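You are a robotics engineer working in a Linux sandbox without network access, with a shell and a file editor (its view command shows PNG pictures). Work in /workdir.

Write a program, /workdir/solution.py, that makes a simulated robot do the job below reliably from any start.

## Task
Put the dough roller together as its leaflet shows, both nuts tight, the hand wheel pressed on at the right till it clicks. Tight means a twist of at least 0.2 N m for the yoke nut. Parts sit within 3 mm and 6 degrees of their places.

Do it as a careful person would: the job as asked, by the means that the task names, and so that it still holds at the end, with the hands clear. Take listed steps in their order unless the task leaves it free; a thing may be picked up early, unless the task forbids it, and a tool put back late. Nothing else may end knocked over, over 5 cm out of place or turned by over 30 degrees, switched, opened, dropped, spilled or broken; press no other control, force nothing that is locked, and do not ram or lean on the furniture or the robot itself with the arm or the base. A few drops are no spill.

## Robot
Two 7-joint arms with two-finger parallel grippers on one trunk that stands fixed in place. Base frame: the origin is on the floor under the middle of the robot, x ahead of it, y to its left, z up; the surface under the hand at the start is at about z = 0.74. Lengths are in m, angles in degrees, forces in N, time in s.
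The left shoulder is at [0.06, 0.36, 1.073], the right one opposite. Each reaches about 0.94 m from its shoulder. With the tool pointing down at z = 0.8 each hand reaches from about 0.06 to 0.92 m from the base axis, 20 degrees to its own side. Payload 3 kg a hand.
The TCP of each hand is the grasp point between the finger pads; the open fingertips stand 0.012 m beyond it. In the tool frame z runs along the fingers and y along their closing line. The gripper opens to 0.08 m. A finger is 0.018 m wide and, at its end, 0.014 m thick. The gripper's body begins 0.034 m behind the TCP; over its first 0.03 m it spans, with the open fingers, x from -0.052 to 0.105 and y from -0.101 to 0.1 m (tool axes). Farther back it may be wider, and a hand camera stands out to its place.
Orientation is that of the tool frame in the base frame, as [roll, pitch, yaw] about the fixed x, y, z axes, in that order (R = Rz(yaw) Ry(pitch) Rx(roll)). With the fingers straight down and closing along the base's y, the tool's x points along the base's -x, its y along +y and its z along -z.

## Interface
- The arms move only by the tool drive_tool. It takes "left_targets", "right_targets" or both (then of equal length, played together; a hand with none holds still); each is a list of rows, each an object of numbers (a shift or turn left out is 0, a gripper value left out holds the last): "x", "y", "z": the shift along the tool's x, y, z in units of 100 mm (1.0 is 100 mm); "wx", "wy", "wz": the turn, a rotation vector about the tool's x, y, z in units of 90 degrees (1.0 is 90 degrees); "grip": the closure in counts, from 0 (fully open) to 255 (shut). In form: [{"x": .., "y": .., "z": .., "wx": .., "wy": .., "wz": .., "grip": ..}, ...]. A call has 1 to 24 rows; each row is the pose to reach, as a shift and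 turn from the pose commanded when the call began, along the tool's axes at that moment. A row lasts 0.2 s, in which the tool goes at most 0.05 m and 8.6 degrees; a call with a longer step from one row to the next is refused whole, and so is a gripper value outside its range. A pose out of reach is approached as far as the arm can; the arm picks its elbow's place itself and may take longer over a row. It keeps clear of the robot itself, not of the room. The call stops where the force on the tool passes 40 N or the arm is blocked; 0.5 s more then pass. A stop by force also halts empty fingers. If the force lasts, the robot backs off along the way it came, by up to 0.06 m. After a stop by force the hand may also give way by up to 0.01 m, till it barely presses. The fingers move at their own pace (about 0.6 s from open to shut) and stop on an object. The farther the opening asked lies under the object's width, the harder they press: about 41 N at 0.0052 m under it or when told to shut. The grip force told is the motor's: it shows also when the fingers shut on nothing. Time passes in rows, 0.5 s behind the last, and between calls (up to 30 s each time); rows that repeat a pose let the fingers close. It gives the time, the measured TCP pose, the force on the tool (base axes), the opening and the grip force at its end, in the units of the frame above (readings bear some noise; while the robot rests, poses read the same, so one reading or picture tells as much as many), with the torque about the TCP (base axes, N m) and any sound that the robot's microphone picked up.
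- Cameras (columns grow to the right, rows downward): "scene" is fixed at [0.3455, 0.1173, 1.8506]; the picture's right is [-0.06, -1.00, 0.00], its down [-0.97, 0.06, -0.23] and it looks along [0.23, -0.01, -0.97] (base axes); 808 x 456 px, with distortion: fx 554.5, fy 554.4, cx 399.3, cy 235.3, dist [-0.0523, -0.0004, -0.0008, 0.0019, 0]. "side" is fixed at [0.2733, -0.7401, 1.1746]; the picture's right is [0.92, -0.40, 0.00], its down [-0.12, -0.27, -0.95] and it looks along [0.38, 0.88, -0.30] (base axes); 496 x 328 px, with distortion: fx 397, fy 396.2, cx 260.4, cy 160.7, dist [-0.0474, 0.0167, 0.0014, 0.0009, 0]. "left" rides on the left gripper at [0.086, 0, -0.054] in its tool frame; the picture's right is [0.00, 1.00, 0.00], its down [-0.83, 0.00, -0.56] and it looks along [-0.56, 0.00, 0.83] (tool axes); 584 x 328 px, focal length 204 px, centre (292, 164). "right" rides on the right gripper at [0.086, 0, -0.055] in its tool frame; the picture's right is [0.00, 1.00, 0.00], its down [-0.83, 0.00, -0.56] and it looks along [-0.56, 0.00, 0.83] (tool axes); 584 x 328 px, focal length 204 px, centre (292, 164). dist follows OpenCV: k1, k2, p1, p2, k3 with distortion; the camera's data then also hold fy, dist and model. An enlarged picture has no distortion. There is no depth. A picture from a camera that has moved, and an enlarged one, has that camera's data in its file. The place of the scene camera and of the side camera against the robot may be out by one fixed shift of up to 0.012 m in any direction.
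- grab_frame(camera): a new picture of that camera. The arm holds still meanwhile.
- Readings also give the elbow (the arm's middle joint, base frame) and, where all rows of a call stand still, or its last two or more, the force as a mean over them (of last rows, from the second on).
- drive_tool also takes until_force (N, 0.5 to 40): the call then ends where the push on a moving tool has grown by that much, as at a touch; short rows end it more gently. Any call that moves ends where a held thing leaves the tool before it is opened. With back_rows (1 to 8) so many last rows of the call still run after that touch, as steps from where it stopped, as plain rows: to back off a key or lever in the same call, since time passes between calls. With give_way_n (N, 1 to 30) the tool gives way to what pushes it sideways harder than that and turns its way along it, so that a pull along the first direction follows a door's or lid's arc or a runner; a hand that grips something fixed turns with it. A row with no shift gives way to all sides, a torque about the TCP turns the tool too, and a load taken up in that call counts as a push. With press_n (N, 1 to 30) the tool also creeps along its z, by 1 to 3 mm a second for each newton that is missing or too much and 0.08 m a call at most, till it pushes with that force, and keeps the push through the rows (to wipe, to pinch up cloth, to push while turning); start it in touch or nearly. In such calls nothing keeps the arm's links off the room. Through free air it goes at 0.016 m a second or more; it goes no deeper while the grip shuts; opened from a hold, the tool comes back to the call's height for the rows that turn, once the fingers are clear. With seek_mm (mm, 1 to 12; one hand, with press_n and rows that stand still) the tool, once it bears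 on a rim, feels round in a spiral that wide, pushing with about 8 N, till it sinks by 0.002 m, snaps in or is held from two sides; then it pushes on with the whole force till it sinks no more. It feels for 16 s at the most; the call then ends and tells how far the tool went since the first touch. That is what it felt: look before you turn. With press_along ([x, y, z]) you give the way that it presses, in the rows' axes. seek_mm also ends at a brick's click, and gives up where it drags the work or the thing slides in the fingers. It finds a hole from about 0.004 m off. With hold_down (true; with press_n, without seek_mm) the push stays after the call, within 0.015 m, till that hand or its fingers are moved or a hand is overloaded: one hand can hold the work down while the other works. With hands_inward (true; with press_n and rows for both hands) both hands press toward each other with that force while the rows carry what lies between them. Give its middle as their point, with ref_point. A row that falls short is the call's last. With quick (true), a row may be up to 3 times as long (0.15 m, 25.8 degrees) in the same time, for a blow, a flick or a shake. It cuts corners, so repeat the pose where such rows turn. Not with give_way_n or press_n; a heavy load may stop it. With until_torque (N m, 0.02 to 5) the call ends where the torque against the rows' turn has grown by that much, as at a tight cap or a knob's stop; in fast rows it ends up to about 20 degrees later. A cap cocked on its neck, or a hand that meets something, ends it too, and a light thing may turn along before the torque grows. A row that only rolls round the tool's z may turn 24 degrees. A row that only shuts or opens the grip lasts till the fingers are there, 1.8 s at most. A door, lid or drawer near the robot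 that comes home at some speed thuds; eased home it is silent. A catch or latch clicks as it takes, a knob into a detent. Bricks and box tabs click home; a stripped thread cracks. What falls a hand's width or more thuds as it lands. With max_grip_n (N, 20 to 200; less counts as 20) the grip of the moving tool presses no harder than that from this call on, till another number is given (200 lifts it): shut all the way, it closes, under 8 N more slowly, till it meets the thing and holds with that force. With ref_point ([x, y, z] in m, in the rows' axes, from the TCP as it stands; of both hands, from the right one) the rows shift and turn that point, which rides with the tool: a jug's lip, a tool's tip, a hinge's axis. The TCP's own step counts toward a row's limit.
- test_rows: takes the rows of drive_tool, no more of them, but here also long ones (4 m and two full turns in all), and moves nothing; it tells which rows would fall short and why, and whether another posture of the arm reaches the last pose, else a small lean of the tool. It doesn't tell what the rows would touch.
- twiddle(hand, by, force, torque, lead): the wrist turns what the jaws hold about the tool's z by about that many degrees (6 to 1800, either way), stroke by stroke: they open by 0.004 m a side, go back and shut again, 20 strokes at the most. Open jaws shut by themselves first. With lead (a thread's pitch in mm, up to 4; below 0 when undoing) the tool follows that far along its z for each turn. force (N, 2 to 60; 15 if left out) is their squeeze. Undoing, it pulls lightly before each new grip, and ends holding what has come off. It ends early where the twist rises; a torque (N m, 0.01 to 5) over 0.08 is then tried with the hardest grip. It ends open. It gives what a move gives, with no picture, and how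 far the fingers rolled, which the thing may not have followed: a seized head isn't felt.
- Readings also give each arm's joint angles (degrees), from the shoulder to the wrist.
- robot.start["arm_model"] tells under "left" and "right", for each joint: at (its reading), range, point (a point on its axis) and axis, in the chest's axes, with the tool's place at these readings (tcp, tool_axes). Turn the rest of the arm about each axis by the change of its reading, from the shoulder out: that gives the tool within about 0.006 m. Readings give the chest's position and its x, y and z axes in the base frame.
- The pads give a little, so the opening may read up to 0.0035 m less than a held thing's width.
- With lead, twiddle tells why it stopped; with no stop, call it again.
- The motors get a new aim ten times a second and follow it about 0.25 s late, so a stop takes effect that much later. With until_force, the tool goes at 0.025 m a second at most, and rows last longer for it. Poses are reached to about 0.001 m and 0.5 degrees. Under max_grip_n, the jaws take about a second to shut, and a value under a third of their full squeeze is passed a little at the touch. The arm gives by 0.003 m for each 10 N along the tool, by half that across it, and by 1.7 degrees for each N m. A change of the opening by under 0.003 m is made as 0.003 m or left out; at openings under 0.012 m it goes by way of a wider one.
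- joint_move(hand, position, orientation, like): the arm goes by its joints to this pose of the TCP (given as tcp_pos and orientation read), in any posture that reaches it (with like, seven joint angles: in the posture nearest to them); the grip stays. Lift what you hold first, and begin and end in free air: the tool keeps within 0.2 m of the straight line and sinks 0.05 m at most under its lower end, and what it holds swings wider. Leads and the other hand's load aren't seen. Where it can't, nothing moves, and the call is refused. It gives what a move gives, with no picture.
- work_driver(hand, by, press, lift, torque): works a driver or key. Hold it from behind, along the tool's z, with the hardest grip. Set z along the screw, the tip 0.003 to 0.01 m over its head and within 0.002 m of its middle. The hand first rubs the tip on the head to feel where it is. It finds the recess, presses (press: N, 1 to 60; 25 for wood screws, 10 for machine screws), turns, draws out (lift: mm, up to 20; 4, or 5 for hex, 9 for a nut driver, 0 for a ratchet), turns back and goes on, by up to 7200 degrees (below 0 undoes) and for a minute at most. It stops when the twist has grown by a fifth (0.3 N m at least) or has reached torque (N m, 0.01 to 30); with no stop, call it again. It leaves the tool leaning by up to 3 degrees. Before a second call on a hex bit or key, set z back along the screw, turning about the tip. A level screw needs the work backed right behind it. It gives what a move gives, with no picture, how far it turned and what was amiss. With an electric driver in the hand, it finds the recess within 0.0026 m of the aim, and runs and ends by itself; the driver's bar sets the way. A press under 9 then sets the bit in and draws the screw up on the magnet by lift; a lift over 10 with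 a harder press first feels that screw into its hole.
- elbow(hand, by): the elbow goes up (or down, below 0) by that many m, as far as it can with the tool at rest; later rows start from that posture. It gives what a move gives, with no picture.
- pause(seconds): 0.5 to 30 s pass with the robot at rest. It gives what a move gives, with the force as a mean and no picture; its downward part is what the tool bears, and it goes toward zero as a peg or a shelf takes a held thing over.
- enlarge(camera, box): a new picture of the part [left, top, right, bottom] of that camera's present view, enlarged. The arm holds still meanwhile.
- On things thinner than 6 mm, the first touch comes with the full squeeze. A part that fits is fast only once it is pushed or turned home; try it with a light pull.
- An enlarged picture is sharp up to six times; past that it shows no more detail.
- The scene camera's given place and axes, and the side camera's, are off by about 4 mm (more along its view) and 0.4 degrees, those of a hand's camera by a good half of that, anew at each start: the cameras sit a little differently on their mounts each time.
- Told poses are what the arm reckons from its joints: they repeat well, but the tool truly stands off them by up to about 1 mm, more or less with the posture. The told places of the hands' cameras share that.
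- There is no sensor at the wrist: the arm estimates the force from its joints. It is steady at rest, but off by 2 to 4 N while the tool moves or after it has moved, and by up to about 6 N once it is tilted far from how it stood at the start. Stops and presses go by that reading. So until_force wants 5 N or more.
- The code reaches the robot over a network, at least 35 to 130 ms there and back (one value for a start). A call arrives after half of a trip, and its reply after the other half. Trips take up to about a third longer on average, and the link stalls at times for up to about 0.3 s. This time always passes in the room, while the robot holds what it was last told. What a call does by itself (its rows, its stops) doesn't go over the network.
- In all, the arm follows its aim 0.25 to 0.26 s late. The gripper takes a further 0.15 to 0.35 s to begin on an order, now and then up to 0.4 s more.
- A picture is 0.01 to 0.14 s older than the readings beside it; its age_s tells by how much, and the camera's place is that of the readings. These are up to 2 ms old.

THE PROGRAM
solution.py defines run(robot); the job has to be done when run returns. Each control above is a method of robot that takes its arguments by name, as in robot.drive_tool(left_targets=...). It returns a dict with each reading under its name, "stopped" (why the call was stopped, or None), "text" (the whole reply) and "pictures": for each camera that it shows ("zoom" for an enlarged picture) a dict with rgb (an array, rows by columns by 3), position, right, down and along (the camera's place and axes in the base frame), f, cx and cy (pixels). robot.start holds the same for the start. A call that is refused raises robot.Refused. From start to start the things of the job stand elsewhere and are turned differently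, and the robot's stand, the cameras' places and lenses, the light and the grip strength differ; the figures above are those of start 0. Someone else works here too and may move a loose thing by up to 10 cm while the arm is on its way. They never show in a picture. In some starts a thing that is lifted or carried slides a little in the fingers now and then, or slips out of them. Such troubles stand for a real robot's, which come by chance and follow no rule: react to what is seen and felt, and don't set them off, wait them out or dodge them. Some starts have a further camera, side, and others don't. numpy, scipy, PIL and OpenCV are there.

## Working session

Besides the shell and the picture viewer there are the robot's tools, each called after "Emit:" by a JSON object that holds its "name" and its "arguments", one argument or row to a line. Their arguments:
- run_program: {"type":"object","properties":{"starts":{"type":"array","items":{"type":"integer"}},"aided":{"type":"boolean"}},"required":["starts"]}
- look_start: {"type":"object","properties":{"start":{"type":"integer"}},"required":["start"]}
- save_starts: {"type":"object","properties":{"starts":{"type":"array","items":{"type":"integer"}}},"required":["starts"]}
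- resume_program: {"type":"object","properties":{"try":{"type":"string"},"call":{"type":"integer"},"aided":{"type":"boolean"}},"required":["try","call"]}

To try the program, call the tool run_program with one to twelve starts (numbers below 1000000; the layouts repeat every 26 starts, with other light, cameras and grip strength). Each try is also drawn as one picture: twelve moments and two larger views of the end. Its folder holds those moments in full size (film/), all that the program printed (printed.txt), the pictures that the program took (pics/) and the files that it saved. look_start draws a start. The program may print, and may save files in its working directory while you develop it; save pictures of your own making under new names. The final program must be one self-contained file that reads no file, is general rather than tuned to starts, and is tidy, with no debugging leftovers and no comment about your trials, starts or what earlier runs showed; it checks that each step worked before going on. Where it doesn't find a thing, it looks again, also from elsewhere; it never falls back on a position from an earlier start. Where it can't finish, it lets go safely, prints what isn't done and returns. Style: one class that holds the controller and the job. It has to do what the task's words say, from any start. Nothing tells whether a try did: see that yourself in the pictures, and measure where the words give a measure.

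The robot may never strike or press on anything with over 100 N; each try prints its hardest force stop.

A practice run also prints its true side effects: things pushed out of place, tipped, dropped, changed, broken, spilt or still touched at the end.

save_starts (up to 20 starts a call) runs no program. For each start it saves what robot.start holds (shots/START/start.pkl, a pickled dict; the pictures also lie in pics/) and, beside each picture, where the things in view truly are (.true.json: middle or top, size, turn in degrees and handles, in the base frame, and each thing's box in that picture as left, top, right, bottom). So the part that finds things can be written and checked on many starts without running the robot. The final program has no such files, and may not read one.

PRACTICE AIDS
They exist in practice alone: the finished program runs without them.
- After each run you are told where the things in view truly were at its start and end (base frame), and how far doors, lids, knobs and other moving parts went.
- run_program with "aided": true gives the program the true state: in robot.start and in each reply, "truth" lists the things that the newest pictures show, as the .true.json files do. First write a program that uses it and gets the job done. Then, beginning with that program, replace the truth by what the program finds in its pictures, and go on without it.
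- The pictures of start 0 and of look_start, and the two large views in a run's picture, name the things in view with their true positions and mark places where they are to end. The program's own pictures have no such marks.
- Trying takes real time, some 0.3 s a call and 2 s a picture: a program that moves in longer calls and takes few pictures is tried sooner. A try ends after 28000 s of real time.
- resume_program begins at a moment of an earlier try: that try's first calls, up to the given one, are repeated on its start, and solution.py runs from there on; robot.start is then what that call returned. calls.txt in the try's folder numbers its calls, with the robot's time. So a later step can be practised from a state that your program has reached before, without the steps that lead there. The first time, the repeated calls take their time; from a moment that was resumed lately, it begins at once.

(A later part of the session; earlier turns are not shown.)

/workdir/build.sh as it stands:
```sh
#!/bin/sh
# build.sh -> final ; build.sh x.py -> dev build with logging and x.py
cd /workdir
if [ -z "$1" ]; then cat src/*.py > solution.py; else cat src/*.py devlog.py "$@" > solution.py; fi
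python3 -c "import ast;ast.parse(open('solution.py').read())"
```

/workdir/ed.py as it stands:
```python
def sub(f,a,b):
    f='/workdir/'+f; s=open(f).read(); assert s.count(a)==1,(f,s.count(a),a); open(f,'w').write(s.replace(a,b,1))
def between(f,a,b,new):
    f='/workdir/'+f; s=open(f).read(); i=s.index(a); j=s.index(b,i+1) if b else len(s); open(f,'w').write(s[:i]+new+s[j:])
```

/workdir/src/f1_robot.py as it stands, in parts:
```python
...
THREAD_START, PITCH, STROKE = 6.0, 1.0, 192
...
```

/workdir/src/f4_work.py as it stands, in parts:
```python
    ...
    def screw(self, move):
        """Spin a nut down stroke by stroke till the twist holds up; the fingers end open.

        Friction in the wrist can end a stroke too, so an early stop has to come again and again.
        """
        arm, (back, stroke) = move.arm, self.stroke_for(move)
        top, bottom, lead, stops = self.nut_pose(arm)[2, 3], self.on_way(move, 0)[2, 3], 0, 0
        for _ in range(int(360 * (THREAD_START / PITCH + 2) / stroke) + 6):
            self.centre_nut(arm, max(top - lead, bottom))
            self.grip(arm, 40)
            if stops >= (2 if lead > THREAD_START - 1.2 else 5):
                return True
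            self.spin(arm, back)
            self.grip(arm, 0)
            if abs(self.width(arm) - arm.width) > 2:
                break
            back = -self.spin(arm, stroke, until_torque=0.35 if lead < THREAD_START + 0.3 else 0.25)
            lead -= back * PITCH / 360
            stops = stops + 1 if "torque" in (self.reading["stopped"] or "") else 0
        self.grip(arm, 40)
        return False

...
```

```bash
cd /workdir; python3 lg.py 030; awk '/> start_thread/,/> check_seat/' runs/030_start6/log.txt | cut -c1-175 | awk 'NR<=16 || /0\.[234]5? \[/ || /!/' | head -60
```

```text
<move nut left cost 3.2 lift 0.0 w 28/44 to S(-75.0 19.2 129.6 | 0.0 0.0 40 #299 L0.52/42 f0.7 f0.3 S0.54/39,F0.64 f0.5 S0.51/37,F0.68 f4.5 !359 drive_tool left stopped in row 13 (left hand): the torque grew by the amount asked; the commanded pose is now the  !424 drive_tool left stopped in row 9 (left hand): the torque grew by the amount asked; the commanded pose is now the m !439 drive_tool left stopped in row 2 (left hand): the torque grew by the amount asked; the commanded pose is now the m !444 drive_tool left stopped in row 2 (left hand): the torque grew by the amount asked; the commanded pose is now the m C0.50/37 [ 0.09  0.15  0.12] 
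<move chute left cost 0.7 lift 0.0 w 14/30 to S(0.0 48.0 84.7 | 0.0 0.0 180 #448 L0.82/193 f0.8 f0.6 S0.63/128,F0.48 f0.9 S0.66/108,F0.17 f5.3 f0.2 S0.44/109,F0.18 f0.4 f0.5 C0.76/136 [-0.49 -0.03  0.23] 
<move chute left cost 0.8 lift 1.5 w 14/30 to S(0.0 -48.0 84.7 | 0.0 0.0 0. #482 L0.83/196 f0.5 f0.6 S0.69/143|0.72/151,F0.49 f0.3 S0.76/152,F0.58 f0.7 f0.8 C0.74/139 [ 0.18  0.08  0.05] 
<move hand wheel left cost 0.1 lift 0.0 w 11/27 to S(101.8 0.0 66.7 | 15.0  #511 L0.49/117 f0.5 f0.5 S0.56/128,F0.60 f0.9 S0.60/44,F0.61 f0.5 f0.7 !539 drive_tool left  heard: snap C0.65/69 [-0.14 -0.07 -0.15]
 > start_thread #320 t621
    . 321  (338.8 394.2 896.2 | -179.9 -11.9 -175.0) F [-1.4, 0.2, 7.3] T [-0.01, 0.18, 0.15] w 26.5  [  1 -21  -9 169  -5  44   2]
    . 322  (337.9 396.3 894.8 | -179.8 -12.0 -118.6) F [-0.3, -0.6, 3.7] T [-0.04, -0.06, -0.09] w 26.5  [ -6 -24  -6 172  11  39  41]
    . 323  (338.8 391.9 894.5 | -179.8 -12.0 134.3) F [0.7, 0.3, 3.5] T [-0.11, 0.24, -0.02] w 26.5 0.4 [  5 -23 -10 171 -20  41 -34]
    . 324  (338.7 391.9 894.5 | -179.8 -11.9 134.0) F [5.8, -1.6, -12.7] T [-0.08, 0.17, 0.06] w 26.5  [  5 -23 -10 171 -20  41 -34]
> screw #324 t629
   . 325  (338.8 391.9 894.5 | -179.8 -12.0 133.9) F [1.4, 0.2, -0.4] T [-0.09, 0.24, 0.05] w 26.5  [  5 -23 -10 171 -20  41 -34]
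   . 326  (338.8 391.9 894.5 | -179.8 -12.0 133.9) F [1.6, -0.2, -0.2] T [-0.06, 0.23, 0.03] w 39.5  [  5 -23 -10 171 -20  41 -34]
   . 327  (338.3 395.0 894.5 | -180.0 -11.8 -121.1) F [0.3, 1.2, 0.4] T [-0.17, 0.06, 0.11] w 39.5  [ -6 -23  -5 172  10  40  40]
   . 328  (337.8 395.4 894.6 | -180.0 -11.8 -121.1) F [-1.2, 2.6, 1.1] T [-0.2, 0.12, 0.11] w 26.3  [ -6 -23  -5 172  10  40  40]
   . 329  (337.8 392.4 894.0 | 179.7 -12.1 131.3) F [-1.5, 3.3, 1.0] T [-0.15, 0.05, 0.05] w 26.3 0.35 [  4 -24  -9 172 -21  40 -36]
   . 330  (337.8 392.4 894.0 | 179.6 -12.0 131.3) F [0.6, 0.7, 0.5] T [-0.15, 0.04, 0.07] w 26.3  [  4 -24  -9 172 -21  40 -36]
   . 331  (337.8 392.4 894.0 | 179.9 -11.9 130.9) F [0.1, -0.2, 0.1] T [-0.2, 0.07, 0.01] w 40.3  [  4 -24  -9 172 -20  40 -36]
   . 332  (337.8 396.1 893.9 | -179.6 -12.1 -120.8) F [0.0, 0.1, -0.4] T [-0.24, 0.14, 0.04] w 40.3  [ -5 -23  -7 172  10  40  40]
   . 333  (338.0 395.9 894.0 | -179.6 -12.0 -120.9) F [1.1, -1.4, -0.3] T [-0.12, 0.11, 0.06] w 26.8  [ -5 -23  -7 172  10  40  40]
   . 334  (338.3 392.0 893.8 | -179.8 -11.9 130.9) F [-0.5, -0.6, -0.6] T [-0.08, 0.04, 0.03] w 26.8 0.35 [  5 -23 -10 172 -21  41 -36]
   . 339  (337.8 392.4 893.2 | -179.9 -12.1 130.7) F [-3.2, 4.0, 0.8] T [-0.2, -0.03, 0.03] w 26.3 0.35 [  4 -23  -9 172 -21  40 -36]
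   . 344  (338.3 391.9 893.2 | 180.0 -11.8 130.9) F [0.7, 0.6, -1.4] T [-0.15, 0.17, -0.03] w 26.5 0.35 [  5 -23 -10 172 -21  40 -36]
   . 349  (337.7 392.7 892.9 | 180.0 -12.1 131.2) F [-3.1, 3.2, 0.2] T [-0.12, 0.08, 0.02] w 26.5 0.35 [  4 -23  -9 172 -21  40 -36]
   . 354  (338.5 392.1 892.9 | 179.8 -12.0 131.0) F [0.3, 2.1, 0.2] T [-0.39, 0.03, 0.0] w 26.3 0.35 [  6 -23 -11 172 -22  40 -35]
   ! 359 drive_tool left stopped in row 13 (left hand): the torque grew by the amount asked; the commanded pose is now the measured one 
   . 359  (338.2 393.3 892.3 | -179.8 -12.0 154.5) F [-0.2, 1.8, 1.6] T [-0.29, 0.11, 0.14] w 26.8 0.35 [  3 -21  -9 170 -14  43 -20]
   . 364  (338.0 392.3 892.0 | 180.0 -12.0 130.8) F [-0.3, 1.2, 0.3] T [-0.16, -0.16, 0.05] w 26.3 0.35 [  4 -23  -9 172 -21  40 -36]
   . 369  (338.2 392.0 891.9 | 180.0 -12.1 130.8) F [1.3, 1.1, -0.8] T [-0.18, 0.22, 0.05] w 26.5 0.35 [  4 -23  -8 172 -20  40 -36]
   . 374  (338.2 392.3 891.7 | -179.9 -12.3 130.7) F [-2.2, 4.6, 0.7] T [-0.33, -0.03, 0.09] w 26.5 0.35 [  5 -23  -9 172 -21  40 -36]
   . 379  (338.2 392.0 891.3 | 179.8 -12.2 131.0) F [2.2, 2.7, 1.1] T [-0.38, 0.24, 0.13] w 26.0 0.35 [  4 -23  -8 172 -20  40 -36]
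   . 384  (338.1 392.4 890.9 | 179.8 -12.3 130.9) F [-1.7, 1.7, 1.7] T [-0.26, 0.29, 0.08] w 26.8 0.35 [  5 -23 -10 172 -22  40 -35]
   . 389  (337.9 392.5 890.8 | 180.0 -12.2 130.7) F [-3.0, 3.7, 1.6] T [-0.22, 0.09, 0.03] w 26.3 0.35 [  4 -23  -9 172 -21  40 -36]
   . 394  (338.1 392.1 890.6 | -179.9 -12.2 130.8) F [0.5, 1.6, 0.3] T [-0.27, 0.2, 0.07] w 26.5 0.35 [  4 -22  -8 172 -20  40 -36]
   . 399  (337.9 392.5 890.0 | 180.0 -12.2 131.0) F [-2.9, 5.6, -0.3] T [-0.05, 0.13, -0.03] w 26.5 0.35 [  3 -22  -8 172 -20  40 -36]
   . 404  (338.0 392.6 889.4 | -179.9 -12.3 130.7) F [-1.0, 7.6, 0.3] T [-0.22, 0.12, 0.01] w 26.3 0.35 [  3 -22  -7 172 -20  40 -37]
   . 409  (337.7 392.5 888.8 | 179.8 -12.1 130.8) F [-1.6, 3.1, 0.7] T [-0.2, 0.06, 0.04] w 26.8 0.35 [  2 -22  -7 172 -20  39 -37]
   . 414  (337.8 392.4 889.0 | 180.0 -11.9 130.8) F [3.5, 4.9, 0.1] T [-0.19, 0.24, 0.06] w 26.3 0.35 [  2 -22  -6 172 -19  39 -37]
   . 419  (337.9 392.7 889.0 | 179.9 -11.9 130.9) F [0.0, 7.1, 0.7] T [-0.4, 0.2, -0.04] w 26.5 0.35 [  2 -22  -6 172 -19  39 -37]
   ! 424 drive_tool left stopped in row 9 (left hand): the torque grew by the amount asked; the commanded pose is now the measured one 
   . 424  (338.8 393.8 889.2 | 180.0 -12.1 -178.2) F [0.9, 1.2, 0.3] T [-0.21, 0.05, -0.06] w 26.0 0.35 [ -3 -20  -4 169  -4  43  -2]
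   . 429  (337.8 392.3 889.7 | 180.0 -12.0 131.6) F [0.7, 1.7, -0.4] T [-0.2, 0.08, 0.29] w 26.5 0.35 [  1 -22  -6 172 -19  39 -37]
   . 434  (338.1 392.5 889.7 | 179.9 -11.9 131.6) F [0.6, 2.2, 1.5] T [-0.25, 0.01, 0.31] w 26.5 0.35 [  1 -22  -6 172 -18  39 -37]
   ! 439 drive_tool left stopped in row 2 (left hand): the torque grew by the amount asked; the commanded pose is now the measured one 
   . 439  (337.5 395.8 889.2 | 179.9 -12.0 -121.5) F [1.1, 0.0, -0.1] T [-0.06, 0.29, 0.44] w 26.0 0.25 [ -9 -22  -2 172  13  39  37]
   ! 444 drive_tool left stopped in row 2 (left hand): the torque grew by the amount asked; the commanded pose is now the measured one 
   . 444  (337.8 396.0 889.3 | -180.0 -12.0 -121.5) F [1.3, 1.3, 0.2] T [-0.29, 0.02, 0.19] w 26.0 0.25 [ -9 -22  -2 172  13  39  37]
```

```bash
cd /workdir; python3 - <<'E'
from ed import *
sub('src/f4_work.py','''            if stops >= (2 if lead > THREAD_START - 1.2 else 5):
''','''            overdue = lead > THREAD_START + 0.3
            if stops >= (2 if overdue else 5):
''')
sub('src/f4_work.py','0.35 if lead < THREAD_START + 0.3 else 0.25','0.25 if overdue else 0.35')
E
./build.sh empty.py
```

```text
(no output)
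```

Emit:
{"name": "run_program", "arguments": {
  "starts": [26,28,29,30,31,32,33,34,35,36,37,38]
}}

```text
start 26: the program ran to its end; ended at 1115 s after 676 calls; force stops 0; side effects: none; picture: runs/031_start26/film.png
truly, at the start (base frame, m): roller frame middle [0.687, 0.064, 0.818], turned 141.0 degrees; drive roller middle [0.765, 0.336, 0.772], turned 0.0 degrees; pressure roller middle [0.695, 0.345, 0.772], turned 0.0 degrees; bronze bearing middle [0.844, 0.387, 0.752], turned -153.0 degrees; blue spacer middle [0.503, 0.071, 0.77], turned 132.0 degrees; roller yoke middle [0.768, -0.199, 0.758], turned -80.0 degrees; dough chute middle [0.533, 0.428, 0.759], turned 118.0 degrees; bronze bearing middle [0.669, 0.213, 0.763], turned -171.0 degrees; blue spacer middle [0.527, 0.15, 0.77], turned -107.0 degrees; roller yoke middle [0.514, -0.054, 0.758], turned 123.0 degrees; dough chute middle [0.537, -0.184, 0.759], turned -40.0 degrees; yoke nut middle [0.658, -0.085, 0.759], turned -29.0 degrees; yoke nut middle [0.636, -0.209, 0.759], turned -163.0 degrees; hand wheel middle [0.746, -0.276, 0.792], turned 180.0 degrees; dough roller board middle [0.645, 0.07, 0.755], turned -90.0 degrees
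truly, at the end (base frame, m): roller frame middle [0.688, 0.065, 0.818], turned 141.0 degrees; drive roller middle [0.682, 0.069, 0.819], turned -129.0 degrees; pressure roller middle [0.688, 0.064, 0.855], turned 51.0 degrees; bronze bearing middle [0.746, 0.017, 0.808], turned -39.0 degrees; blue spacer middle [0.629, 0.112, 0.837], turned 141.0 degrees; roller yoke middle [0.745, 0.017, 0.869], turned -39.0 degrees; dough chute middle [0.657, 0.028, 0.837], turned -40.0 degrees; bronze bearing middle [0.629, 0.112, 0.808], turned 141.0 degrees; blue spacer middle [0.746, 0.017, 0.837], turned -39.0 degrees; roller yoke middle [0.63, 0.112, 0.869], turned 141.0 degrees; dough chute middle [0.718, 0.101, 0.837], turned -40.0 degrees; yoke nut middle [0.617, 0.097, 0.882], turned 80.0 degrees; yoke nut middle [0.733, 0.002, 0.882], turned 7.0 degrees; hand wheel middle [0.602, 0.133, 0.819], turned -129.0 degrees
The dough roller is put together.
calls 676 sim 1115 real 1956 cpu 120

start 28: the program ran to its end; ended at 999 s after 642 calls; force stops 0; side effects: none; picture: runs/031_start28/film.png
truly, at the start (base frame, m): roller frame middle [0.531, 0.069, 0.818], turned -3.0 degrees; drive roller middle [0.665, 0.336, 0.772], turned 0.0 degrees; pressure roller middle [0.595, 0.345, 0.772], turned 0.0 degrees; bronze bearing middle [0.616, 0.196, 0.763], turned 28.0 degrees; blue spacer middle [0.523, 0.403, 0.77], turned -27.0 degrees; roller yoke middle [0.553, -0.271, 0.758], turned 132.0 degrees; dough chute middle [0.413, 0.24, 0.759], turned 85.0 degrees; bronze bearing middle [0.415, 0.439, 0.763], turned 0.0 degrees; blue spacer middle [0.396, 0.013, 0.77], turned -137.0 degrees; roller yoke middle [0.47, -0.262, 0.758],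 turned -44.0 degrees; dough chute middle [0.389, -0.202, 0.759], turned -92.0 degrees; yoke nut middle [0.518, -0.091, 0.759], turned 103.0 degrees; yoke nut middle [0.493, -0.18, 0.759], turned 111.0 degrees; hand wheel middle [0.646, -0.276, 0.792], turned 180.0 degrees; lid finial middle [0.84, 0.217, 1.386], turned -90.0 degrees; dough roller board middle [0.545, 0.07, 0.755], turned -90.0 degrees
truly, at the end (base frame, m): roller frame middle [0.53, 0.07, 0.818], turned -4.0 degrees; drive roller middle [0.538, 0.07, 0.818], turned 87.0 degrees; pressure roller middle [0.53, 0.07, 0.855], turned -94.0 degrees; bronze bearing middle [0.605, 0.065, 0.808], turned 177.0 degrees; blue spacer middle [0.455, 0.074, 0.837], turned 176.0 degrees; roller yoke middle [0.456, 0.074, 0.869], turned -4.0 degrees; dough chute middle [0.534, 0.118, 0.837], turned 177.0 degrees; bronze bearing middle [0.455, 0.074, 0.808], turned 176.0 degrees; blue spacer middle [0.605, 0.065, 0.837], turned -3.0 degrees; roller yoke middle [0.605, 0.065, 0.869], turned 177.0 degrees; dough chute middle [0.527, 0.021, 0.837], turned 177.0 degrees; yoke nut middle [0.456, 0.094, 0.882], turned 80.0 degrees; yoke nut middle [0.606, 0.084, 0.882], turned 8.0 degrees; hand wheel middle [0.64, 0.064, 0.818], turned 87.0 degrees
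The dough roller is put together.
calls 642 sim 999 real 1882 cpu 99 take#56 review#82

start 29: the program ran to its end; ended at 1087 s after 716 calls; force stops 0; side effects: none; picture: runs/031_start29/film.png
truly, at the start (base frame, m): roller frame middle [0.657, -0.204, 0.818], turned 136.0 degrees; drive roller middle [0.885, -0.056, 0.772], turned -45.0 degrees; pressure roller middle [0.841, 0.0, 0.772], turned -45.0 degrees; bronze bearing middle [0.745, -0.128, 0.763], turned 3.0 degrees; blue spacer middle [0.571, -0.088, 0.77], turned 108.0 degrees; roller yoke middle [0.299, -0.323, 0.758], turned 116.0 degrees; dough chute middle [0.74, 0.104, 0.759], turned -141.0 degrees; bronze bearing middle [0.696, -0.004, 0.763], turned 135.0 degrees; blue spacer middle [0.601, 0.054, 0.77], turned 32.0 degrees; roller yoke middle [0.475, -0.368, 0.758], turned 81.0 degrees; dough chute middle [0.445, -0.138, 0.759], turned 37.0 degrees; yoke nut middle [0.491, -0.185, 0.759], turned 30.0 degrees; yoke nut middle [0.393, -0.321, 0.759], turned 113.0 degrees; hand wheel middle [0.438, -0.475, 0.792], turned 135.0 degrees; dough roller board middle [0.612, -0.159, 0.755], turned -135.0 degrees
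truly, at the end (base frame, m): roller frame middle [0.653, -0.201, 0.818], turned 133.0 degrees; drive roller middle [0.647, -0.196, 0.818], turned 43.0 degrees; pressure roller middle [0.653, -0.202, 0.855], turned -137.0 degrees; bronze bearing middle [0.704, -0.257, 0.808], turned 133.0 degrees; blue spacer middle [0.602, -0.147, 0.837], turned 133.0 degrees; roller yoke middle [0.602, -0.147, 0.869], turned -47.0 degrees; dough chute middle [0.617, -0.234, 0.837], turned 132.0 degrees; bronze bearing middle [0.602, -0.147, 0.808], turned 133.0 degrees; blue spacer middle [0.704, -0.257, 0.837], turned -47.0 degrees; roller yoke middle [0.704, -0.256, 0.869], turned 133.0 degrees; dough chute middle [0.688, -0.17, 0.837], turned -47.0 degrees; yoke nut middle [0.588, -0.159, 0.882], turned -170.0 degrees; yoke nut middle [0.69, -0.269, 0.882], turned -88.0 degrees; hand wheel middle [0.577, -0.122, 0.818], turned -137.0 degrees
The dough roller is put together.
calls 716 sim 1087 real 1906 cpu 123 travel#108 insert#108 review#133 travel#333 insert#333 review#351

start 30: the program ran to its end; ended at 1564 s after 1122 calls; force stops 1, the hardest at 40 N; side effects: none; picture: runs/031_start30/film.png
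truly, at the start (base frame, m): roller frame middle [0.687, -0.014, 0.818], turned -60.0 degrees; drive roller middle [0.92, 0.121, 0.772], turned -45.0 degrees; pressure roller middle [0.877, 0.177, 0.772], turned -45.0 degrees; bronze bearing middle [0.608, 0.141, 0.763], turned 97.0 degrees; blue spacer middle [0.894, 0.378, 0.752], turned 176.0 degrees; roller yoke middle [0.532, -0.238, 0.758], turned 115.0 degrees; dough chute middle [0.728, 0.261, 0.759], turned -135.0 degrees; bronze bearing middle [0.8, 0.333, 0.763], turned -163.0 degrees; blue spacer middle [0.779, 0.15, 0.77], turned -111.0 degrees; roller yoke middle [0.453, 0.056, 0.758], turned 108.0 degrees; dough chute middle [0.403, -0.064, 0.759], turned -135.0 degrees; yoke nut middle [0.522, -0.04, 0.759], turned -20.0 degrees; yoke nut middle [0.416, -0.134, 0.759], turned -109.0 degrees; hand wheel middle [0.473, -0.299, 0.792], turned 135.0 degrees; new year tray board middle [0.924, -0.292, 1.366], turned -135.0 degrees
truly, at the end (base frame, m): roller frame middle [0.688, -0.014, 0.818], turned -60.0 degrees; drive roller middle [0.692, -0.02, 0.818], turned -150.0 degrees; pressure roller middle [0.688, -0.014, 0.855], turned 30.0 degrees; bronze bearing middle [0.726, -0.079, 0.808], turned 120.0 degrees; blue spacer middle [0.725, -0.078, 0.837], turned -60.0 degrees; roller yoke middle [0.725, -0.079, 0.869], turned -60.0 degrees; dough chute middle [0.646, -0.038, 0.837], turned 119.0 degrees; bronze bearing middle [0.65, 0.052, 0.808], turned -60.0 degrees; blue spacer middle [0.65, 0.052, 0.837], turned 120.0 degrees; roller yoke middle [0.651, 0.051, 0.869], turned 120.0 degrees; dough chute middle [0.729, 0.01, 0.837], turned -60.0 degrees; yoke nut middle [0.667, 0.061, 0.882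], turned 85.0 degrees; yoke nut middle [0.742, -0.069, 0.882], turned 129.0 degrees; hand wheel middle [0.743, -0.109, 0.818], turned 30.0 degrees
The dough roller is put together.
calls 1122 sim 1564 real 2444 cpu 264 insert#283 review#307 locate#329 review#489 plan#489 review#522

start 31: the program ran to its end; ended at 1285 s after 941 calls; force stops 0; side effects: none; picture: runs/031_start31/film.png
truly, at the start (base frame, m): roller frame middle [0.475, 0.42, 0.818], turned -90.0 degrees; drive roller middle [0.565, 0.686, 0.772], turned 0.0 degrees; pressure roller middle [0.495, 0.695, 0.772], turned 0.0 degrees; bronze bearing middle [0.587, 0.535, 0.763], turned 109.0 degrees; blue spacer middle [0.282, 0.516, 0.77], turned -55.0 degrees; roller yoke middle [0.336, 0.452, 0.758], turned 164.0 degrees; dough chute middle [0.343, 0.661, 0.759], turned 99.0 degrees; bronze bearing middle [0.439, 0.69, 0.763], turned -88.0 degrees; blue spacer middle [0.351, 0.333, 0.77], turned 152.0 degrees; roller yoke middle [0.378, 0.05, 0.758], turned -142.0 degrees; dough chute middle [0.327, 0.171, 0.759], turned -102.0 degrees; yoke nut middle [0.44, 0.281, 0.759], turned -11.0 degrees; yoke nut middle [0.458, 0.188, 0.759], turned 59.0 degrees; hand wheel middle [0.546, 0.074, 0.792], turned 180.0 degrees; green pea dish middle [0.752, 0.147, 1.389], turned -90.0 degrees; dough roller board middle [0.445, 0.42, 0.755], turned -90.0 degrees
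truly, at the end (base frame, m): roller frame middle [0.476, 0.421, 0.818], turned -90.0 degrees; drive roller middle [0.476, 0.414, 0.819], turned 0.0 degrees; pressure roller middle [0.476, 0.421, 0.855], turned 0.0 degrees; bronze bearing middle [0.476, 0.346, 0.808], turned 90.0 degrees; blue spacer middle [0.476, 0.497, 0.837], turned -90.0 degrees; roller yoke middle [0.476, 0.496, 0.869], turned 90.0 degrees; dough chute middle [0.524, 0.422, 0.837], turned 90.0 degrees; bronze bearing middle [0.476, 0.497, 0.808], turned -90.0 degrees; blue spacer middle [0.476, 0.346, 0.837], turned 90.0 degrees; roller yoke middle [0.476, 0.346, 0.869], turned -90.0 degrees; dough chute middle [0.428, 0.421, 0.837], turned -91.0 degrees; yoke nut middle [0.494, 0.346, 0.882], turned 88.0 degrees; yoke nut middle [0.495, 0.496, 0.882], turned -48.0 degrees; hand wheel middle [0.476, 0.312, 0.819], turned 180.0 degrees; dough roller board middle [0.445, 0.42, 0.755], turned -90.0 degrees
The dough roller is put together.
calls 941 sim 1285 real 2203 cpu 240 take#165 review#186 take#281 review#299 take#546 locate#554 review#564 travel#578 insert#578 review#648 travel#663 insert#663 locate#670 review#734 locate#768 review#861 sight#907 insert#907 review#919

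start 32: the program ran to its end; ended at 1495 s after 1340 calls; force stops 0; side effects: none; picture: runs/031_start32/film.png
truly, at the start (base frame, m): roller frame middle [0.413, 0.382, 0.818], turned 5.0 degrees; drive roller middle [0.562, 0.649, 0.772], turned 0.0 degrees; pressure roller middle [0.492, 0.658, 0.772], turned 1.0 degrees; bronze bearing middle [0.633, 0.685, 0.752], turned 10.0 degrees; blue spacer middle [0.326, 0.716, 0.77], turned -93.0 degrees; roller yoke middle [0.558, 0.13, 0.758], turned 22.0 degrees; dough chute middle [0.327, 0.612, 0.759], turned -90.0 degrees; bronze bearing middle [0.346, 0.52, 0.763], turned -123.0 degrees; blue spacer middle [0.277, 0.441, 0.77], turned 4.0 degrees; roller yoke middle [0.33, 0.237, 0.758], turned 25.0 degrees; dough chute middle [0.378, 0.041, 0.759], turned -49.0 degrees; yoke nut middle [0.441, 0.241, 0.759], turned 138.0 degrees; yoke nut middle [0.446, 0.174, 0.759], turned -110.0 degrees; hand wheel middle [0.545, 0.037, 0.792], turned -180.0 degrees; dough roller board middle [0.443, 0.383, 0.755], turned -90.0 degrees; lid finial middle [0.74, 0.517, 1.386], turned -90.0 degrees
truly, at the end (base frame, m): roller frame middle [0.412, 0.382, 0.818], turned 5.0 degrees; drive roller middle [0.419, 0.383, 0.819], turned 95.0 degrees; pressure roller middle [0.413, 0.383, 0.855], turned -85.0 degrees; bronze bearing middle [0.336, 0.376, 0.808], turned 5.0 degrees; blue spacer middle [0.487, 0.389, 0.837], turned -175.0 degrees; roller yoke middle [0.338, 0.376, 0.869], turned 5.0 degrees; dough chute middle [0.416, 0.335, 0.837], turned -175.0 degrees; bronze bearing middle [0.487, 0.389, 0.808], turned -175.0 degrees; blue spacer middle [0.336, 0.376, 0.837], turned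 -175.0 degrees; roller yoke middle [0.486, 0.389, 0.869], turned 5.0 degrees; dough chute middle [0.407, 0.43, 0.837], turned 5.0 degrees; yoke nut middle [0.335, 0.395, 0.882], turned 166.0 degrees; yoke nut middle [0.485, 0.408, 0.882], turned 53.0 degrees; hand wheel middle [0.521, 0.393, 0.819], turned 95.0 degrees; dough roller board middle [0.443, 0.383, 0.755], turned -90.0 degrees
The dough roller is put together.
calls 1340 sim 1495 real 2462 cpu 252 travel#288 insert#288 locate#293 locate#297 travel#332 travel#336 travel#340 travel#344 review#390 travel#395 insert#395 locate#405 travel#428 travel#431 travel#434 travel#436 review#468 travel#472 set_down#472 locate#482 travel#513 travel#514 travel#515 travel#516 travel#517

start 33: the program ran to its end; ended at 1019 s after 652 calls; force stops 0; side effects: none; picture: runs/031_start33/film.png
truly, at the start (base frame, m): roller frame middle [0.616, -0.103, 0.818], turned 39.0 degrees; drive roller middle [0.885, 0.086, 0.772], turned -45.0 degrees; pressure roller middle [0.841, 0.141, 0.772], turned -44.0 degrees; bronze bearing middle [0.622, 0.145, 0.763], turned 125.0 degrees; blue spacer middle [0.52, 0.02, 0.77], turned -34.0 degrees; roller yoke middle [0.394, -0.112, 0.758], turned -154.0 degrees; dough chute middle [0.693, 0.226, 0.759], turned -135.0 degrees; bronze bearing middle [0.858, 0.288, 0.759], turned -88.0 degrees; blue spacer middle [0.419, -0.004, 0.77], turned -138.0 degrees; roller yoke middle [0.524, -0.299, 0.758], turned -55.0 degrees; dough chute middle [0.337, -0.228, 0.759], turned 10.0 degrees; yoke nut middle [0.444, -0.079, 0.759], turned -144.0 degrees; yoke nut middle [0.47, -0.195, 0.759], turned 75.0 degrees; hand wheel middle [0.438, -0.334, 0.792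], turned 135.0 degrees; roast peanut dish middle [0.702, -0.362, 1.389], turned -135.0 degrees; new year tray board middle [0.889, -0.327, 1.366], turned -135.0 degrees
truly, at the end (base frame, m): roller frame middle [0.616, -0.101, 0.818], turned 39.0 degrees; drive roller middle [0.621, -0.096, 0.818], turned -50.0 degrees; pressure roller middle [0.616, -0.102, 0.855], turned -50.0 degrees; bronze bearing middle [0.557, -0.149, 0.808], turned 39.0 degrees; blue spacer middle [0.673, -0.053, 0.837], turned 40.0 degrees; roller yoke middle [0.558, -0.149, 0.869], turned -140.0 degrees; dough chute middle [0.585, -0.064, 0.837], turned -141.0 degrees; bronze bearing middle [0.674, -0.053, 0.808], turned -140.0 degrees; blue spacer middle [0.558, -0.149, 0.837], turned -141.0 degrees; roller yoke middle [0.674, -0.053, 0.869], turned -141.0 degrees; dough chute middle [0.645, -0.138, 0.837], turned -141.0 degrees; yoke nut middle [0.546, -0.134, 0.882], turned -175.0 degrees; yoke nut middle [0.662, -0.038, 0.882], turned 103.0 degrees; hand wheel middle [0.7, -0.03, 0.818], turned -50.0 degrees; roast peanut dish middle [0.702, -0.362, 1.389], turned -135.0 degrees
The dough roller is put together.
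calls 652 sim 1019 real 1929 cpu 112 take#58 locate#73 review#85

start 34: the program ran to its end; ended at 1161 s after 837 calls; force stops 0; side effects: none; picture: runs/031_start34/film.png
truly, at the start (base frame, m): roller frame middle [0.506, 0.404, 0.818], turned -177.0 degrees; drive roller middle [0.565, 0.636, 0.772], turned 0.0 degrees; pressure roller middle [0.495, 0.645, 0.772], turned 0.0 degrees; bronze bearing middle [0.403, 0.518, 0.763], turned 154.0 degrees; blue spacer middle [0.315, 0.491, 0.77], turned 72.0 degrees; roller yoke middle [0.551, 0.125, 0.758], turned -33.0 degrees; dough chute middle [0.319, 0.634, 0.759], turned 125.0 degrees; bronze bearing middle [0.481, 0.52, 0.763], turned -12.0 degrees; blue spacer middle [0.319, 0.414, 0.77], turned 29.0 degrees; roller yoke middle [0.355, 0.324, 0.758], turned -81.0 degrees; dough chute middle [0.363, 0.071, 0.759], turned -72.0 degrees; yoke nut middle [0.386, 0.279, 0.759], turned -28.0 degrees; yoke nut middle [0.471, 0.153, 0.759], turned 12.0 degrees; hand wheel middle [0.546, 0.024, 0.792], turned 180.0 degrees; dough roller board middle [0.445, 0.37, 0.755], turned -90.0 degrees; lid finial middle [0.74, 0.517, 1.386], turned -90.0 degrees
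truly, at the end (base frame, m): roller frame middle [0.506, 0.404, 0.818], turned -177.0 degrees; drive roller middle [0.499, 0.404, 0.818], turned -87.0 degrees; pressure roller middle [0.506, 0.405, 0.855], turned -87.0 degrees; bronze bearing middle [0.581, 0.409, 0.808], turned -177.0 degrees; blue spacer middle [0.581, 0.409, 0.837], turned -177.0 degrees; roller yoke middle [0.431, 0.4, 0.869], turned 3.0 degrees; dough chute middle [0.503, 0.452, 0.837], turned -177.0 degrees; bronze bearing middle [0.431, 0.4, 0.808], turned 3.0 degrees; blue spacer middle [0.431, 0.4, 0.837], turned 3.0 degrees; roller yoke middle [0.581, 0.409, 0.869], turned -177.0 degrees; dough chute middle [0.508, 0.356, 0.837], turned -177.0 degrees; yoke nut middle [0.582, 0.389, 0.882], turned 32.0 degrees; yoke nut middle [0.432, 0.381, 0.882], turned 99.0 degrees; hand wheel middle [0.396, 0.398, 0.818], turned 93.0 degrees; dough roller board middle [0.445, 0.37, 0.755], turned -90.0 degrees
The dough roller is put together.
calls 837 sim 1161 real 1951 cpu 146 travel#258 insert#258 review#278 sight#284 insert#284 review#305 travel#568 insert#568 review#586 travel#730 insert#730 review#745

start 35: the program ran to its end; ended at 1205 s after 736 calls; force stops 0; side effects: none; picture: runs/031_start35/film.png
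truly, at the start (base frame, m): roller frame middle [0.668, -0.004, 0.818], turned -135.0 degrees; drive roller middle [0.92, 0.121, 0.772], turned -45.0 degrees; pressure roller middle [0.877, 0.177, 0.772], turned -45.0 degrees; bronze bearing middle [0.851, 0.384, 0.752], turned -43.0 degrees; blue spacer middle [0.595, 0.187, 0.77], turned 128.0 degrees; roller yoke middle [0.428, -0.23, 0.758], turned 145.0 degrees; dough chute middle [0.764, 0.316, 0.759], turned -121.0 degrees; bronze bearing middle [0.726, 0.203, 0.763], turned 134.0 degrees; blue spacer middle [0.747, 0.097, 0.77], turned 60.0 degrees; roller yoke middle [0.482, 0.052, 0.758], turned 114.0 degrees; dough chute middle [0.349, -0.178, 0.759], turned -174.0 degrees; yoke nut middle [0.541, -0.062, 0.759], turned -69.0 degrees; yoke nut middle [0.453, -0.131, 0.759], turned -7.0 degrees; hand wheel middle [0.473, -0.299, 0.792], turned 135.0 degrees; dough roller board middle [0.647, 0.018, 0.755], turned -135.0 degrees; dough roller leaflet middle [0.904, -0.159, 0.873], turned -140.0 degrees
truly, at the end (base frame, m): roller frame middle [0.667, -0.003, 0.818], turned -135.0 degrees; drive roller middle [0.662, -0.008, 0.818], turned 135.0 degrees; pressure roller middle [0.667, -0.003, 0.855], turned -45.0 degrees; bronze bearing middle [0.614, -0.056, 0.808], turned 45.0 degrees; blue spacer middle [0.721, 0.05, 0.837], turned -135.0 degrees; roller yoke middle [0.72, 0.05, 0.869], turned 46.0 degrees; dough chute middle [0.701, -0.037, 0.837], turned -135.0 degrees; bronze bearing middle [0.721, 0.051, 0.808], turned -135.0 degrees; blue spacer middle [0.615, -0.056, 0.837], turned 45.0 degrees; roller yoke middle [0.614, -0.056, 0.869], turned 45.0 degrees; dough chute middle [0.634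, 0.031, 0.837], turned -135.0 degrees; yoke nut middle [0.734, 0.036, 0.882], turned -157.0 degrees; yoke nut middle [0.628, -0.069, 0.882], turned 148.0 degrees; hand wheel middle [0.59, -0.081, 0.818], turned -45.0 degrees
The dough roller is put together.
calls 736 sim 1205 real 2081 cpu 163

start 36: the program ran to its end; ended at 1088 s after 719 calls; force stops 0; side effects: none; picture: runs/031_start36/film.png
truly, at the start (base frame, m): roller frame middle [0.668, -0.004, 0.818], turned -135.0 degrees; drive roller middle [0.92, 0.121, 0.772], turned -45.0 degrees; pressure roller middle [0.877, 0.177, 0.772], turned -45.0 degrees; bronze bearing middle [0.655, 0.201, 0.763], turned -126.0 degrees; blue spacer middle [0.857, 0.329, 0.77], turned -91.0 degrees; roller yoke middle [0.611, -0.202, 0.758], turned -134.0 degrees; dough chute middle [0.554, 0.088, 0.759], turned -123.0 degrees; bronze bearing middle [0.786, 0.078, 0.763], turned 166.0 degrees; blue spacer middle [0.638, 0.15, 0.77], turned 148.0 degrees; roller yoke middle [0.526, -0.219, 0.758], turned 144.0 degrees; dough chute middle [0.371, -0.096, 0.759], turned 78.0 degrees; yoke nut middle [0.504, -0.067, 0.759], turned 162.0 degrees; yoke nut middle [0.453, -0.182, 0.759], turned 87.0 degrees; hand wheel middle [0.473, -0.299, 0.792], turned 135.0 degrees; dough roller board middle [0.647, 0.018, 0.755], turned -135.0 degrees; green pea dish middle [0.671, -0.393, 1.389], turned -135.0 degrees
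truly, at the end (base frame, m): roller frame middle [0.668, -0.004, 0.818], turned -136.0 degrees; drive roller middle [0.662, -0.009, 0.818], turned 135.0 degrees; pressure roller middle [0.668, -0.004, 0.855], turned -46.0 degrees; bronze bearing middle [0.615, -0.056, 0.808], turned -136.0 degrees; blue spacer middle [0.722, 0.049, 0.837], turned -136.0 degrees; roller yoke middle [0.615, -0.056, 0.869], turned -135.0 degrees; dough chute middle [0.702, -0.038, 0.837], turned 44.0 degrees; bronze bearing middle [0.722, 0.049, 0.808], turned -136.0 degrees; blue spacer middle [0.615, -0.056, 0.837], turned 44.0 degrees; roller yoke middle [0.721, 0.049, 0.869], turned -136.0 degrees; dough chute middle [0.635, 0.031, 0.837], turned -136.0 degrees; yoke nut middle [0.628, -0.07, 0.882], turned -172.0 degrees; yoke nut middle [0.735, 0.035, 0.882], turned 119.0 degrees; hand wheel middle [0.59, -0.081, 0.818], turned -45.0 degrees; green pea dish middle [0.671, -0.393, 1.389], turned -135.0 degrees
The dough roller is put together.
calls 719 sim 1088 real 2023 cpu 155 plan#124 review#152

start 37: the program ran to its end; ended at 1058 s after 646 calls; force stops 0; side effects: none; picture: runs/031_start37/film.png
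truly, at the start (base frame, m): roller frame middle [0.675, 0.07, 0.818], turned -90.0 degrees; drive roller middle [0.765, 0.336, 0.772], turned 0.0 degrees; pressure roller middle [0.695, 0.345, 0.772], turned 0.0 degrees; bronze bearing middle [0.826, 0.396, 0.759], turned 120.0 degrees; blue spacer middle [0.546, 0.228, 0.77], turned 95.0 degrees; roller yoke middle [0.511, -0.005, 0.758], turned -123.0 degrees; dough chute middle [0.509, 0.131, 0.759], turned -130.0 degrees; bronze bearing middle [0.618, 0.479, 0.752], turned 103.0 degrees; blue spacer middle [0.479, 0.265, 0.77], turned 150.0 degrees; roller yoke middle [0.679, -0.21, 0.758], turned 172.0 degrees; dough chute middle [0.561, -0.287, 0.759], turned -40.0 degrees; yoke nut middle [0.606, -0.099, 0.759], turned 131.0 degrees; yoke nut middle [0.585, -0.2, 0.759], turned 93.0 degrees; hand wheel middle [0.746, -0.276, 0.792], turned 180.0 degrees
truly, at the end (base frame, m): roller frame middle [0.675, 0.072, 0.818], turned -89.0 degrees; drive roller middle [0.675, 0.065, 0.818], turned 1.0 degrees; pressure roller middle [0.675, 0.072, 0.855], turned 2.0 degrees; bronze bearing middle [0.677, -0.003, 0.808], turned 91.0 degrees; blue spacer middle [0.673, 0.148, 0.837], turned 91.0 degrees; roller yoke middle [0.674, 0.147, 0.869], turned -88.0 degrees; dough chute middle [0.627, 0.071, 0.837], turned 91.0 degrees; bronze bearing middle [0.674, 0.148, 0.808], turned -89.0 degrees; blue spacer middle [0.677, -0.003, 0.837], turned -89.0 degrees; roller yoke middle [0.676, -0.003, 0.869], turned -88.0 degrees; dough chute middle [0.723, 0.074, 0.837], turned -89.0 degrees; yoke nut middle [0.695, -0.002, 0.882], turned 128.0 degrees; yoke nut middle [0.692, 0.148, 0.882], turned -15.0 degrees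; hand wheel middle [0.678, -0.037, 0.818], turned 1.0 degrees
The dough roller is put together.
calls 646 sim 1058 real 1979 cpu 102

start 38: the program ran to its end; ended at 939 s after 582 calls; force stops 0; side effects: none; picture: runs/031_start38/film.png
truly, at the start (base frame, m): roller frame middle [0.525, 0.42, 0.818], turned -90.0 degrees; drive roller middle [0.615, 0.686, 0.772], turned 0.0 degrees; pressure roller middle [0.545, 0.695, 0.772], turned 0.0 degrees; bronze bearing middle [0.675, 0.677, 0.759], turned 53.0 degrees; blue spacer middle [0.467, 0.76, 0.77], turned -70.0 degrees; roller yoke middle [0.339, 0.154, 0.758], turned 85.0 degrees; dough chute middle [0.378, 0.587, 0.759], turned -79.0 degrees; bronze bearing middle [0.404, 0.695, 0.763], turned 20.0 degrees; blue spacer middle [0.696, 0.728, 0.757], turned 92.0 degrees; roller yoke middle [0.512, 0.082, 0.758], turned 147.0 degrees; dough chute middle [0.371, 0.401, 0.759], turned -46.0 degrees; yoke nut middle [0.525, 0.243, 0.759], turned 104.0 degrees; yoke nut middle [0.518, 0.188, 0.759], turned 85.0 degrees; hand wheel middle [0.596, 0.074, 0.792], turned 180.0 degrees; dough roller board middle [0.495, 0.42, 0.755], turned -90.0 degrees; peanut roll dish middle [0.802, 0.053, 1.389], turned -90.0 degrees
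truly, at the end (base frame, m): roller frame middle [0.525, 0.42, 0.818], turned -90.0 degrees; drive roller middle [0.525, 0.412, 0.819], turned 0.0 degrees; pressure roller middle [0.525, 0.42, 0.855], turned 0.0 degrees; bronze bearing middle [0.525, 0.345, 0.808], turned 90.0 degrees; blue spacer middle [0.526, 0.495, 0.837], turned -90.0 degrees; roller yoke middle [0.525, 0.494, 0.869], turned -90.0 degrees; dough chute middle [0.573, 0.419, 0.837], turned -90.0 degrees; bronze bearing middle [0.525, 0.495, 0.808], turned -90.0 degrees; blue spacer middle [0.525, 0.345, 0.837], turned -90.0 degrees; roller yoke middle [0.525, 0.345, 0.869], turned -90.0 degrees; dough chute middle [0.477, 0.42, 0.837], turned -90.0 degrees; yoke nut middle [0.544, 0.495, 0.882], turned 0.0 degrees; yoke nut middle [0.544, 0.345, 0.882], turned -36.0 degrees; hand wheel middle [0.526, 0.31, 0.819], turned 0.0 degrees
The dough roller is put together.
calls 582 sim 939 real 1870 cpu 97
```

```bash
cd /workdir; ls runs/031_start30 | grep -v "^fit\|^p0\|^p1\|^state"; grep -n "force on the tool passed\|40 N\|blocked\|passes" runs/031_*/log.txt | cut -c1-230 | head; grep -h -B1 "travel FAILED" runs/031_start{29,31,34}/log.txt | cut -c1-260
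```

```text
calls.txt
film
film.png
log.txt
pics
printed.txt
solution.py
start.pkl
runs/031_start30/log.txt:367:   ! 275 drive_tool left stopped in row 13 (left hand): the force on the tool passed its limit at 40 N (the readings are from after the 
    ! 108 drive_tool right stopped in row 6 (right hand): the held thing left the tool; the commanded pose is now the measured one 
 < travel FAILED cpu 0.1 right (711.8 -253.3 913.8 | 179.8 -14.7 -134.3)
--
    ! 333 drive_tool right stopped in row 6 (right hand): the held thing left the tool; the commanded pose is now the measured one 
 < travel FAILED cpu 0.1 right (597.4 -146.8 907.8 | -179.9 -29.8 -44.4)
--
    ! 578 drive_tool left stopped in row 8 (left hand): the held thing left the tool; the commanded pose is now the measured one heard: thud
 < travel FAILED cpu 0.1 left (542.8 473.0 911.0 | 180.0 -15.9 179.5)
--
    ! 663 drive_tool left stopped in row 4 (left hand): the held thing left the tool; the commanded pose is now the measured one 
 < travel FAILED cpu 0.0 left (542.6 472.9 911.2 | 180.0 -15.9 179.5)
--
    ! 258 drive_tool left stopped in row 5 (left hand): the held thing left the tool; the commanded pose is now the measured one 
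 < travel FAILED cpu 0.1 left (575.5 408.1 909.2 | -179.9 -30.1 3.3)
--
    ! 568 drive_tool left stopped in row 3 (left hand): the held thing left the tool; the commanded pose is now the measured one heard: thud
 < travel FAILED cpu 0.1 left (581.7 389.9 908.0 | 179.9 -0.1 23.3)
--
    ! 730 drive_tool left stopped in row 4 (left hand): the held thing left the tool; the commanded pose is now the measured one 
 < travel FAILED cpu 0.1 left (458.1 336.8 910.6 | 179.9 -7.9 93.3)
```

```bash
cd /workdir; python3 lg.py 031_start30 | cut -c1-420 | head -14
```

```text
<move bearing left cost 4.0 lift 28.9 w 24/40 to S(-75.0 0.0 55.7 | 0.0 0.0 #66 L0.60/73 f0.7 f0.7 S0.63/72,F0.58 f0.4 S0.63/74,F0.57 f0.5 f0.1 C0.40/30 [-0.31  0.01  0.08] 
<move bearing left cost 7.5 lift 28.7 w 24/40 to S(75.0 0.0 55.7 | 0.0 0.0  #93 L0.55/44 f0.5 f0.1 S0.58/60,F0.51 f0.4 S0.58/59,F0.53 f0.4 f0.5 C0.48/25 [-0.06 -0.2  -0.  ] 
<move spacer left cost 1.3 lift 0.0 w 24/40 to (796.9 354.7 770.3 | 0.0 0.0 #121 L0.66/78 f0.7 f0.2 f2.5 L0.67/82 
<move drive roller left cost 6.7 lift 0.0 w 10/26 to (894.5 93.7 772.0 | 0. #142 L0.36/47 f1.1 f0.8 L0.41/45 
<move drive roller left cost 5.1 lift 0.0 w 12/28 to (873.0 74.2 770.6 | -0 #156 L0.35/40 f0.2 f0.3 L0.28/39 
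<move drive roller left cost 8.9 lift 2.8 w 36/46 to S(0.0 0.0 66.7 | -6.0  #169 L0.44/63 f2.0 f1.0 S0.42/29,F0.62 f0.6 S0.40/37,F0.56 f0.5 f6.6 f0.4 S0.37/37,F0.56 f0.6 f6.3 f0.4 S0.36/37,F0.56 f0.8 f7.1 f0.8 S0.40/40,F0.56 f0.5 f6.5 f0.5 S0.38/40,F0.56 f1.0 f6.1 f1.0 S0.39/36,F0.56 f0.7 f7.1 f0.4 S0.42/36,F0.57 f0.6 f7.6 f1.1 S0.43/38,F0.56 f0.7 f6.6 f0.4 S0.39/32,F0.57 f0.3 f7.4 f0.9 S0.44/39,F0.56 f0.8 f8.1 f0.8 
held <move drive roller left cost 0.1 lift 0.0 w 36/46 to (503.1 -145.1 772 #307 f0.2 L0.37/47 
<move drive roller right cost 0.1 lift 0.0 w 36/52 to S(0.0 0.0 66.7 | 6.0  #318 L0.12/38 **locate FAILED cpu 1.** **review #329 t418** 
None cpu 0.0 #489 **review #489 t552** 
<move drive roller left cost 0.1 lift 0.0 w 36/52 to S(0.0 0.0 66.7 | 6.0 0 #522 L0.37/38 f0.3 f0.8 S0.49/52,F0.55 f0.4 S0.54/59,F0.56 f0.5 f1.5 C0.33/45 [ 0.44 -0.29  0.04] 
<move spacer left cost 0.3 lift 0.0 w 24/40 to S(-75.0 0.0 85.0 | 0.0 0.0 0 #551 L0.68/83 f1.0 f0.8 S0.61/72,F0.55 f0.5 S0.57/67,F0.54 f0.6 f6.1 f0.6 S0.59/68,F0.53 f0.4 f1.8 C0.42/47 [0.27 0.04 0.44 0.] 
<move spacer left cost 33.0 lift 0.0 w 37/53 to (531.6 -117.1 763.9 | 60.0  #584 L0.57/94 f0.5 f0.6 f2.4 L0.63/103 
<move spacer right cost 3.3 lift 0.0 w 34/50 to (531.6 -117.1 770.3 | 0.0 0 #607 L0.74/60 f0.2 f0.9 f2.8 L0.77/90 
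```

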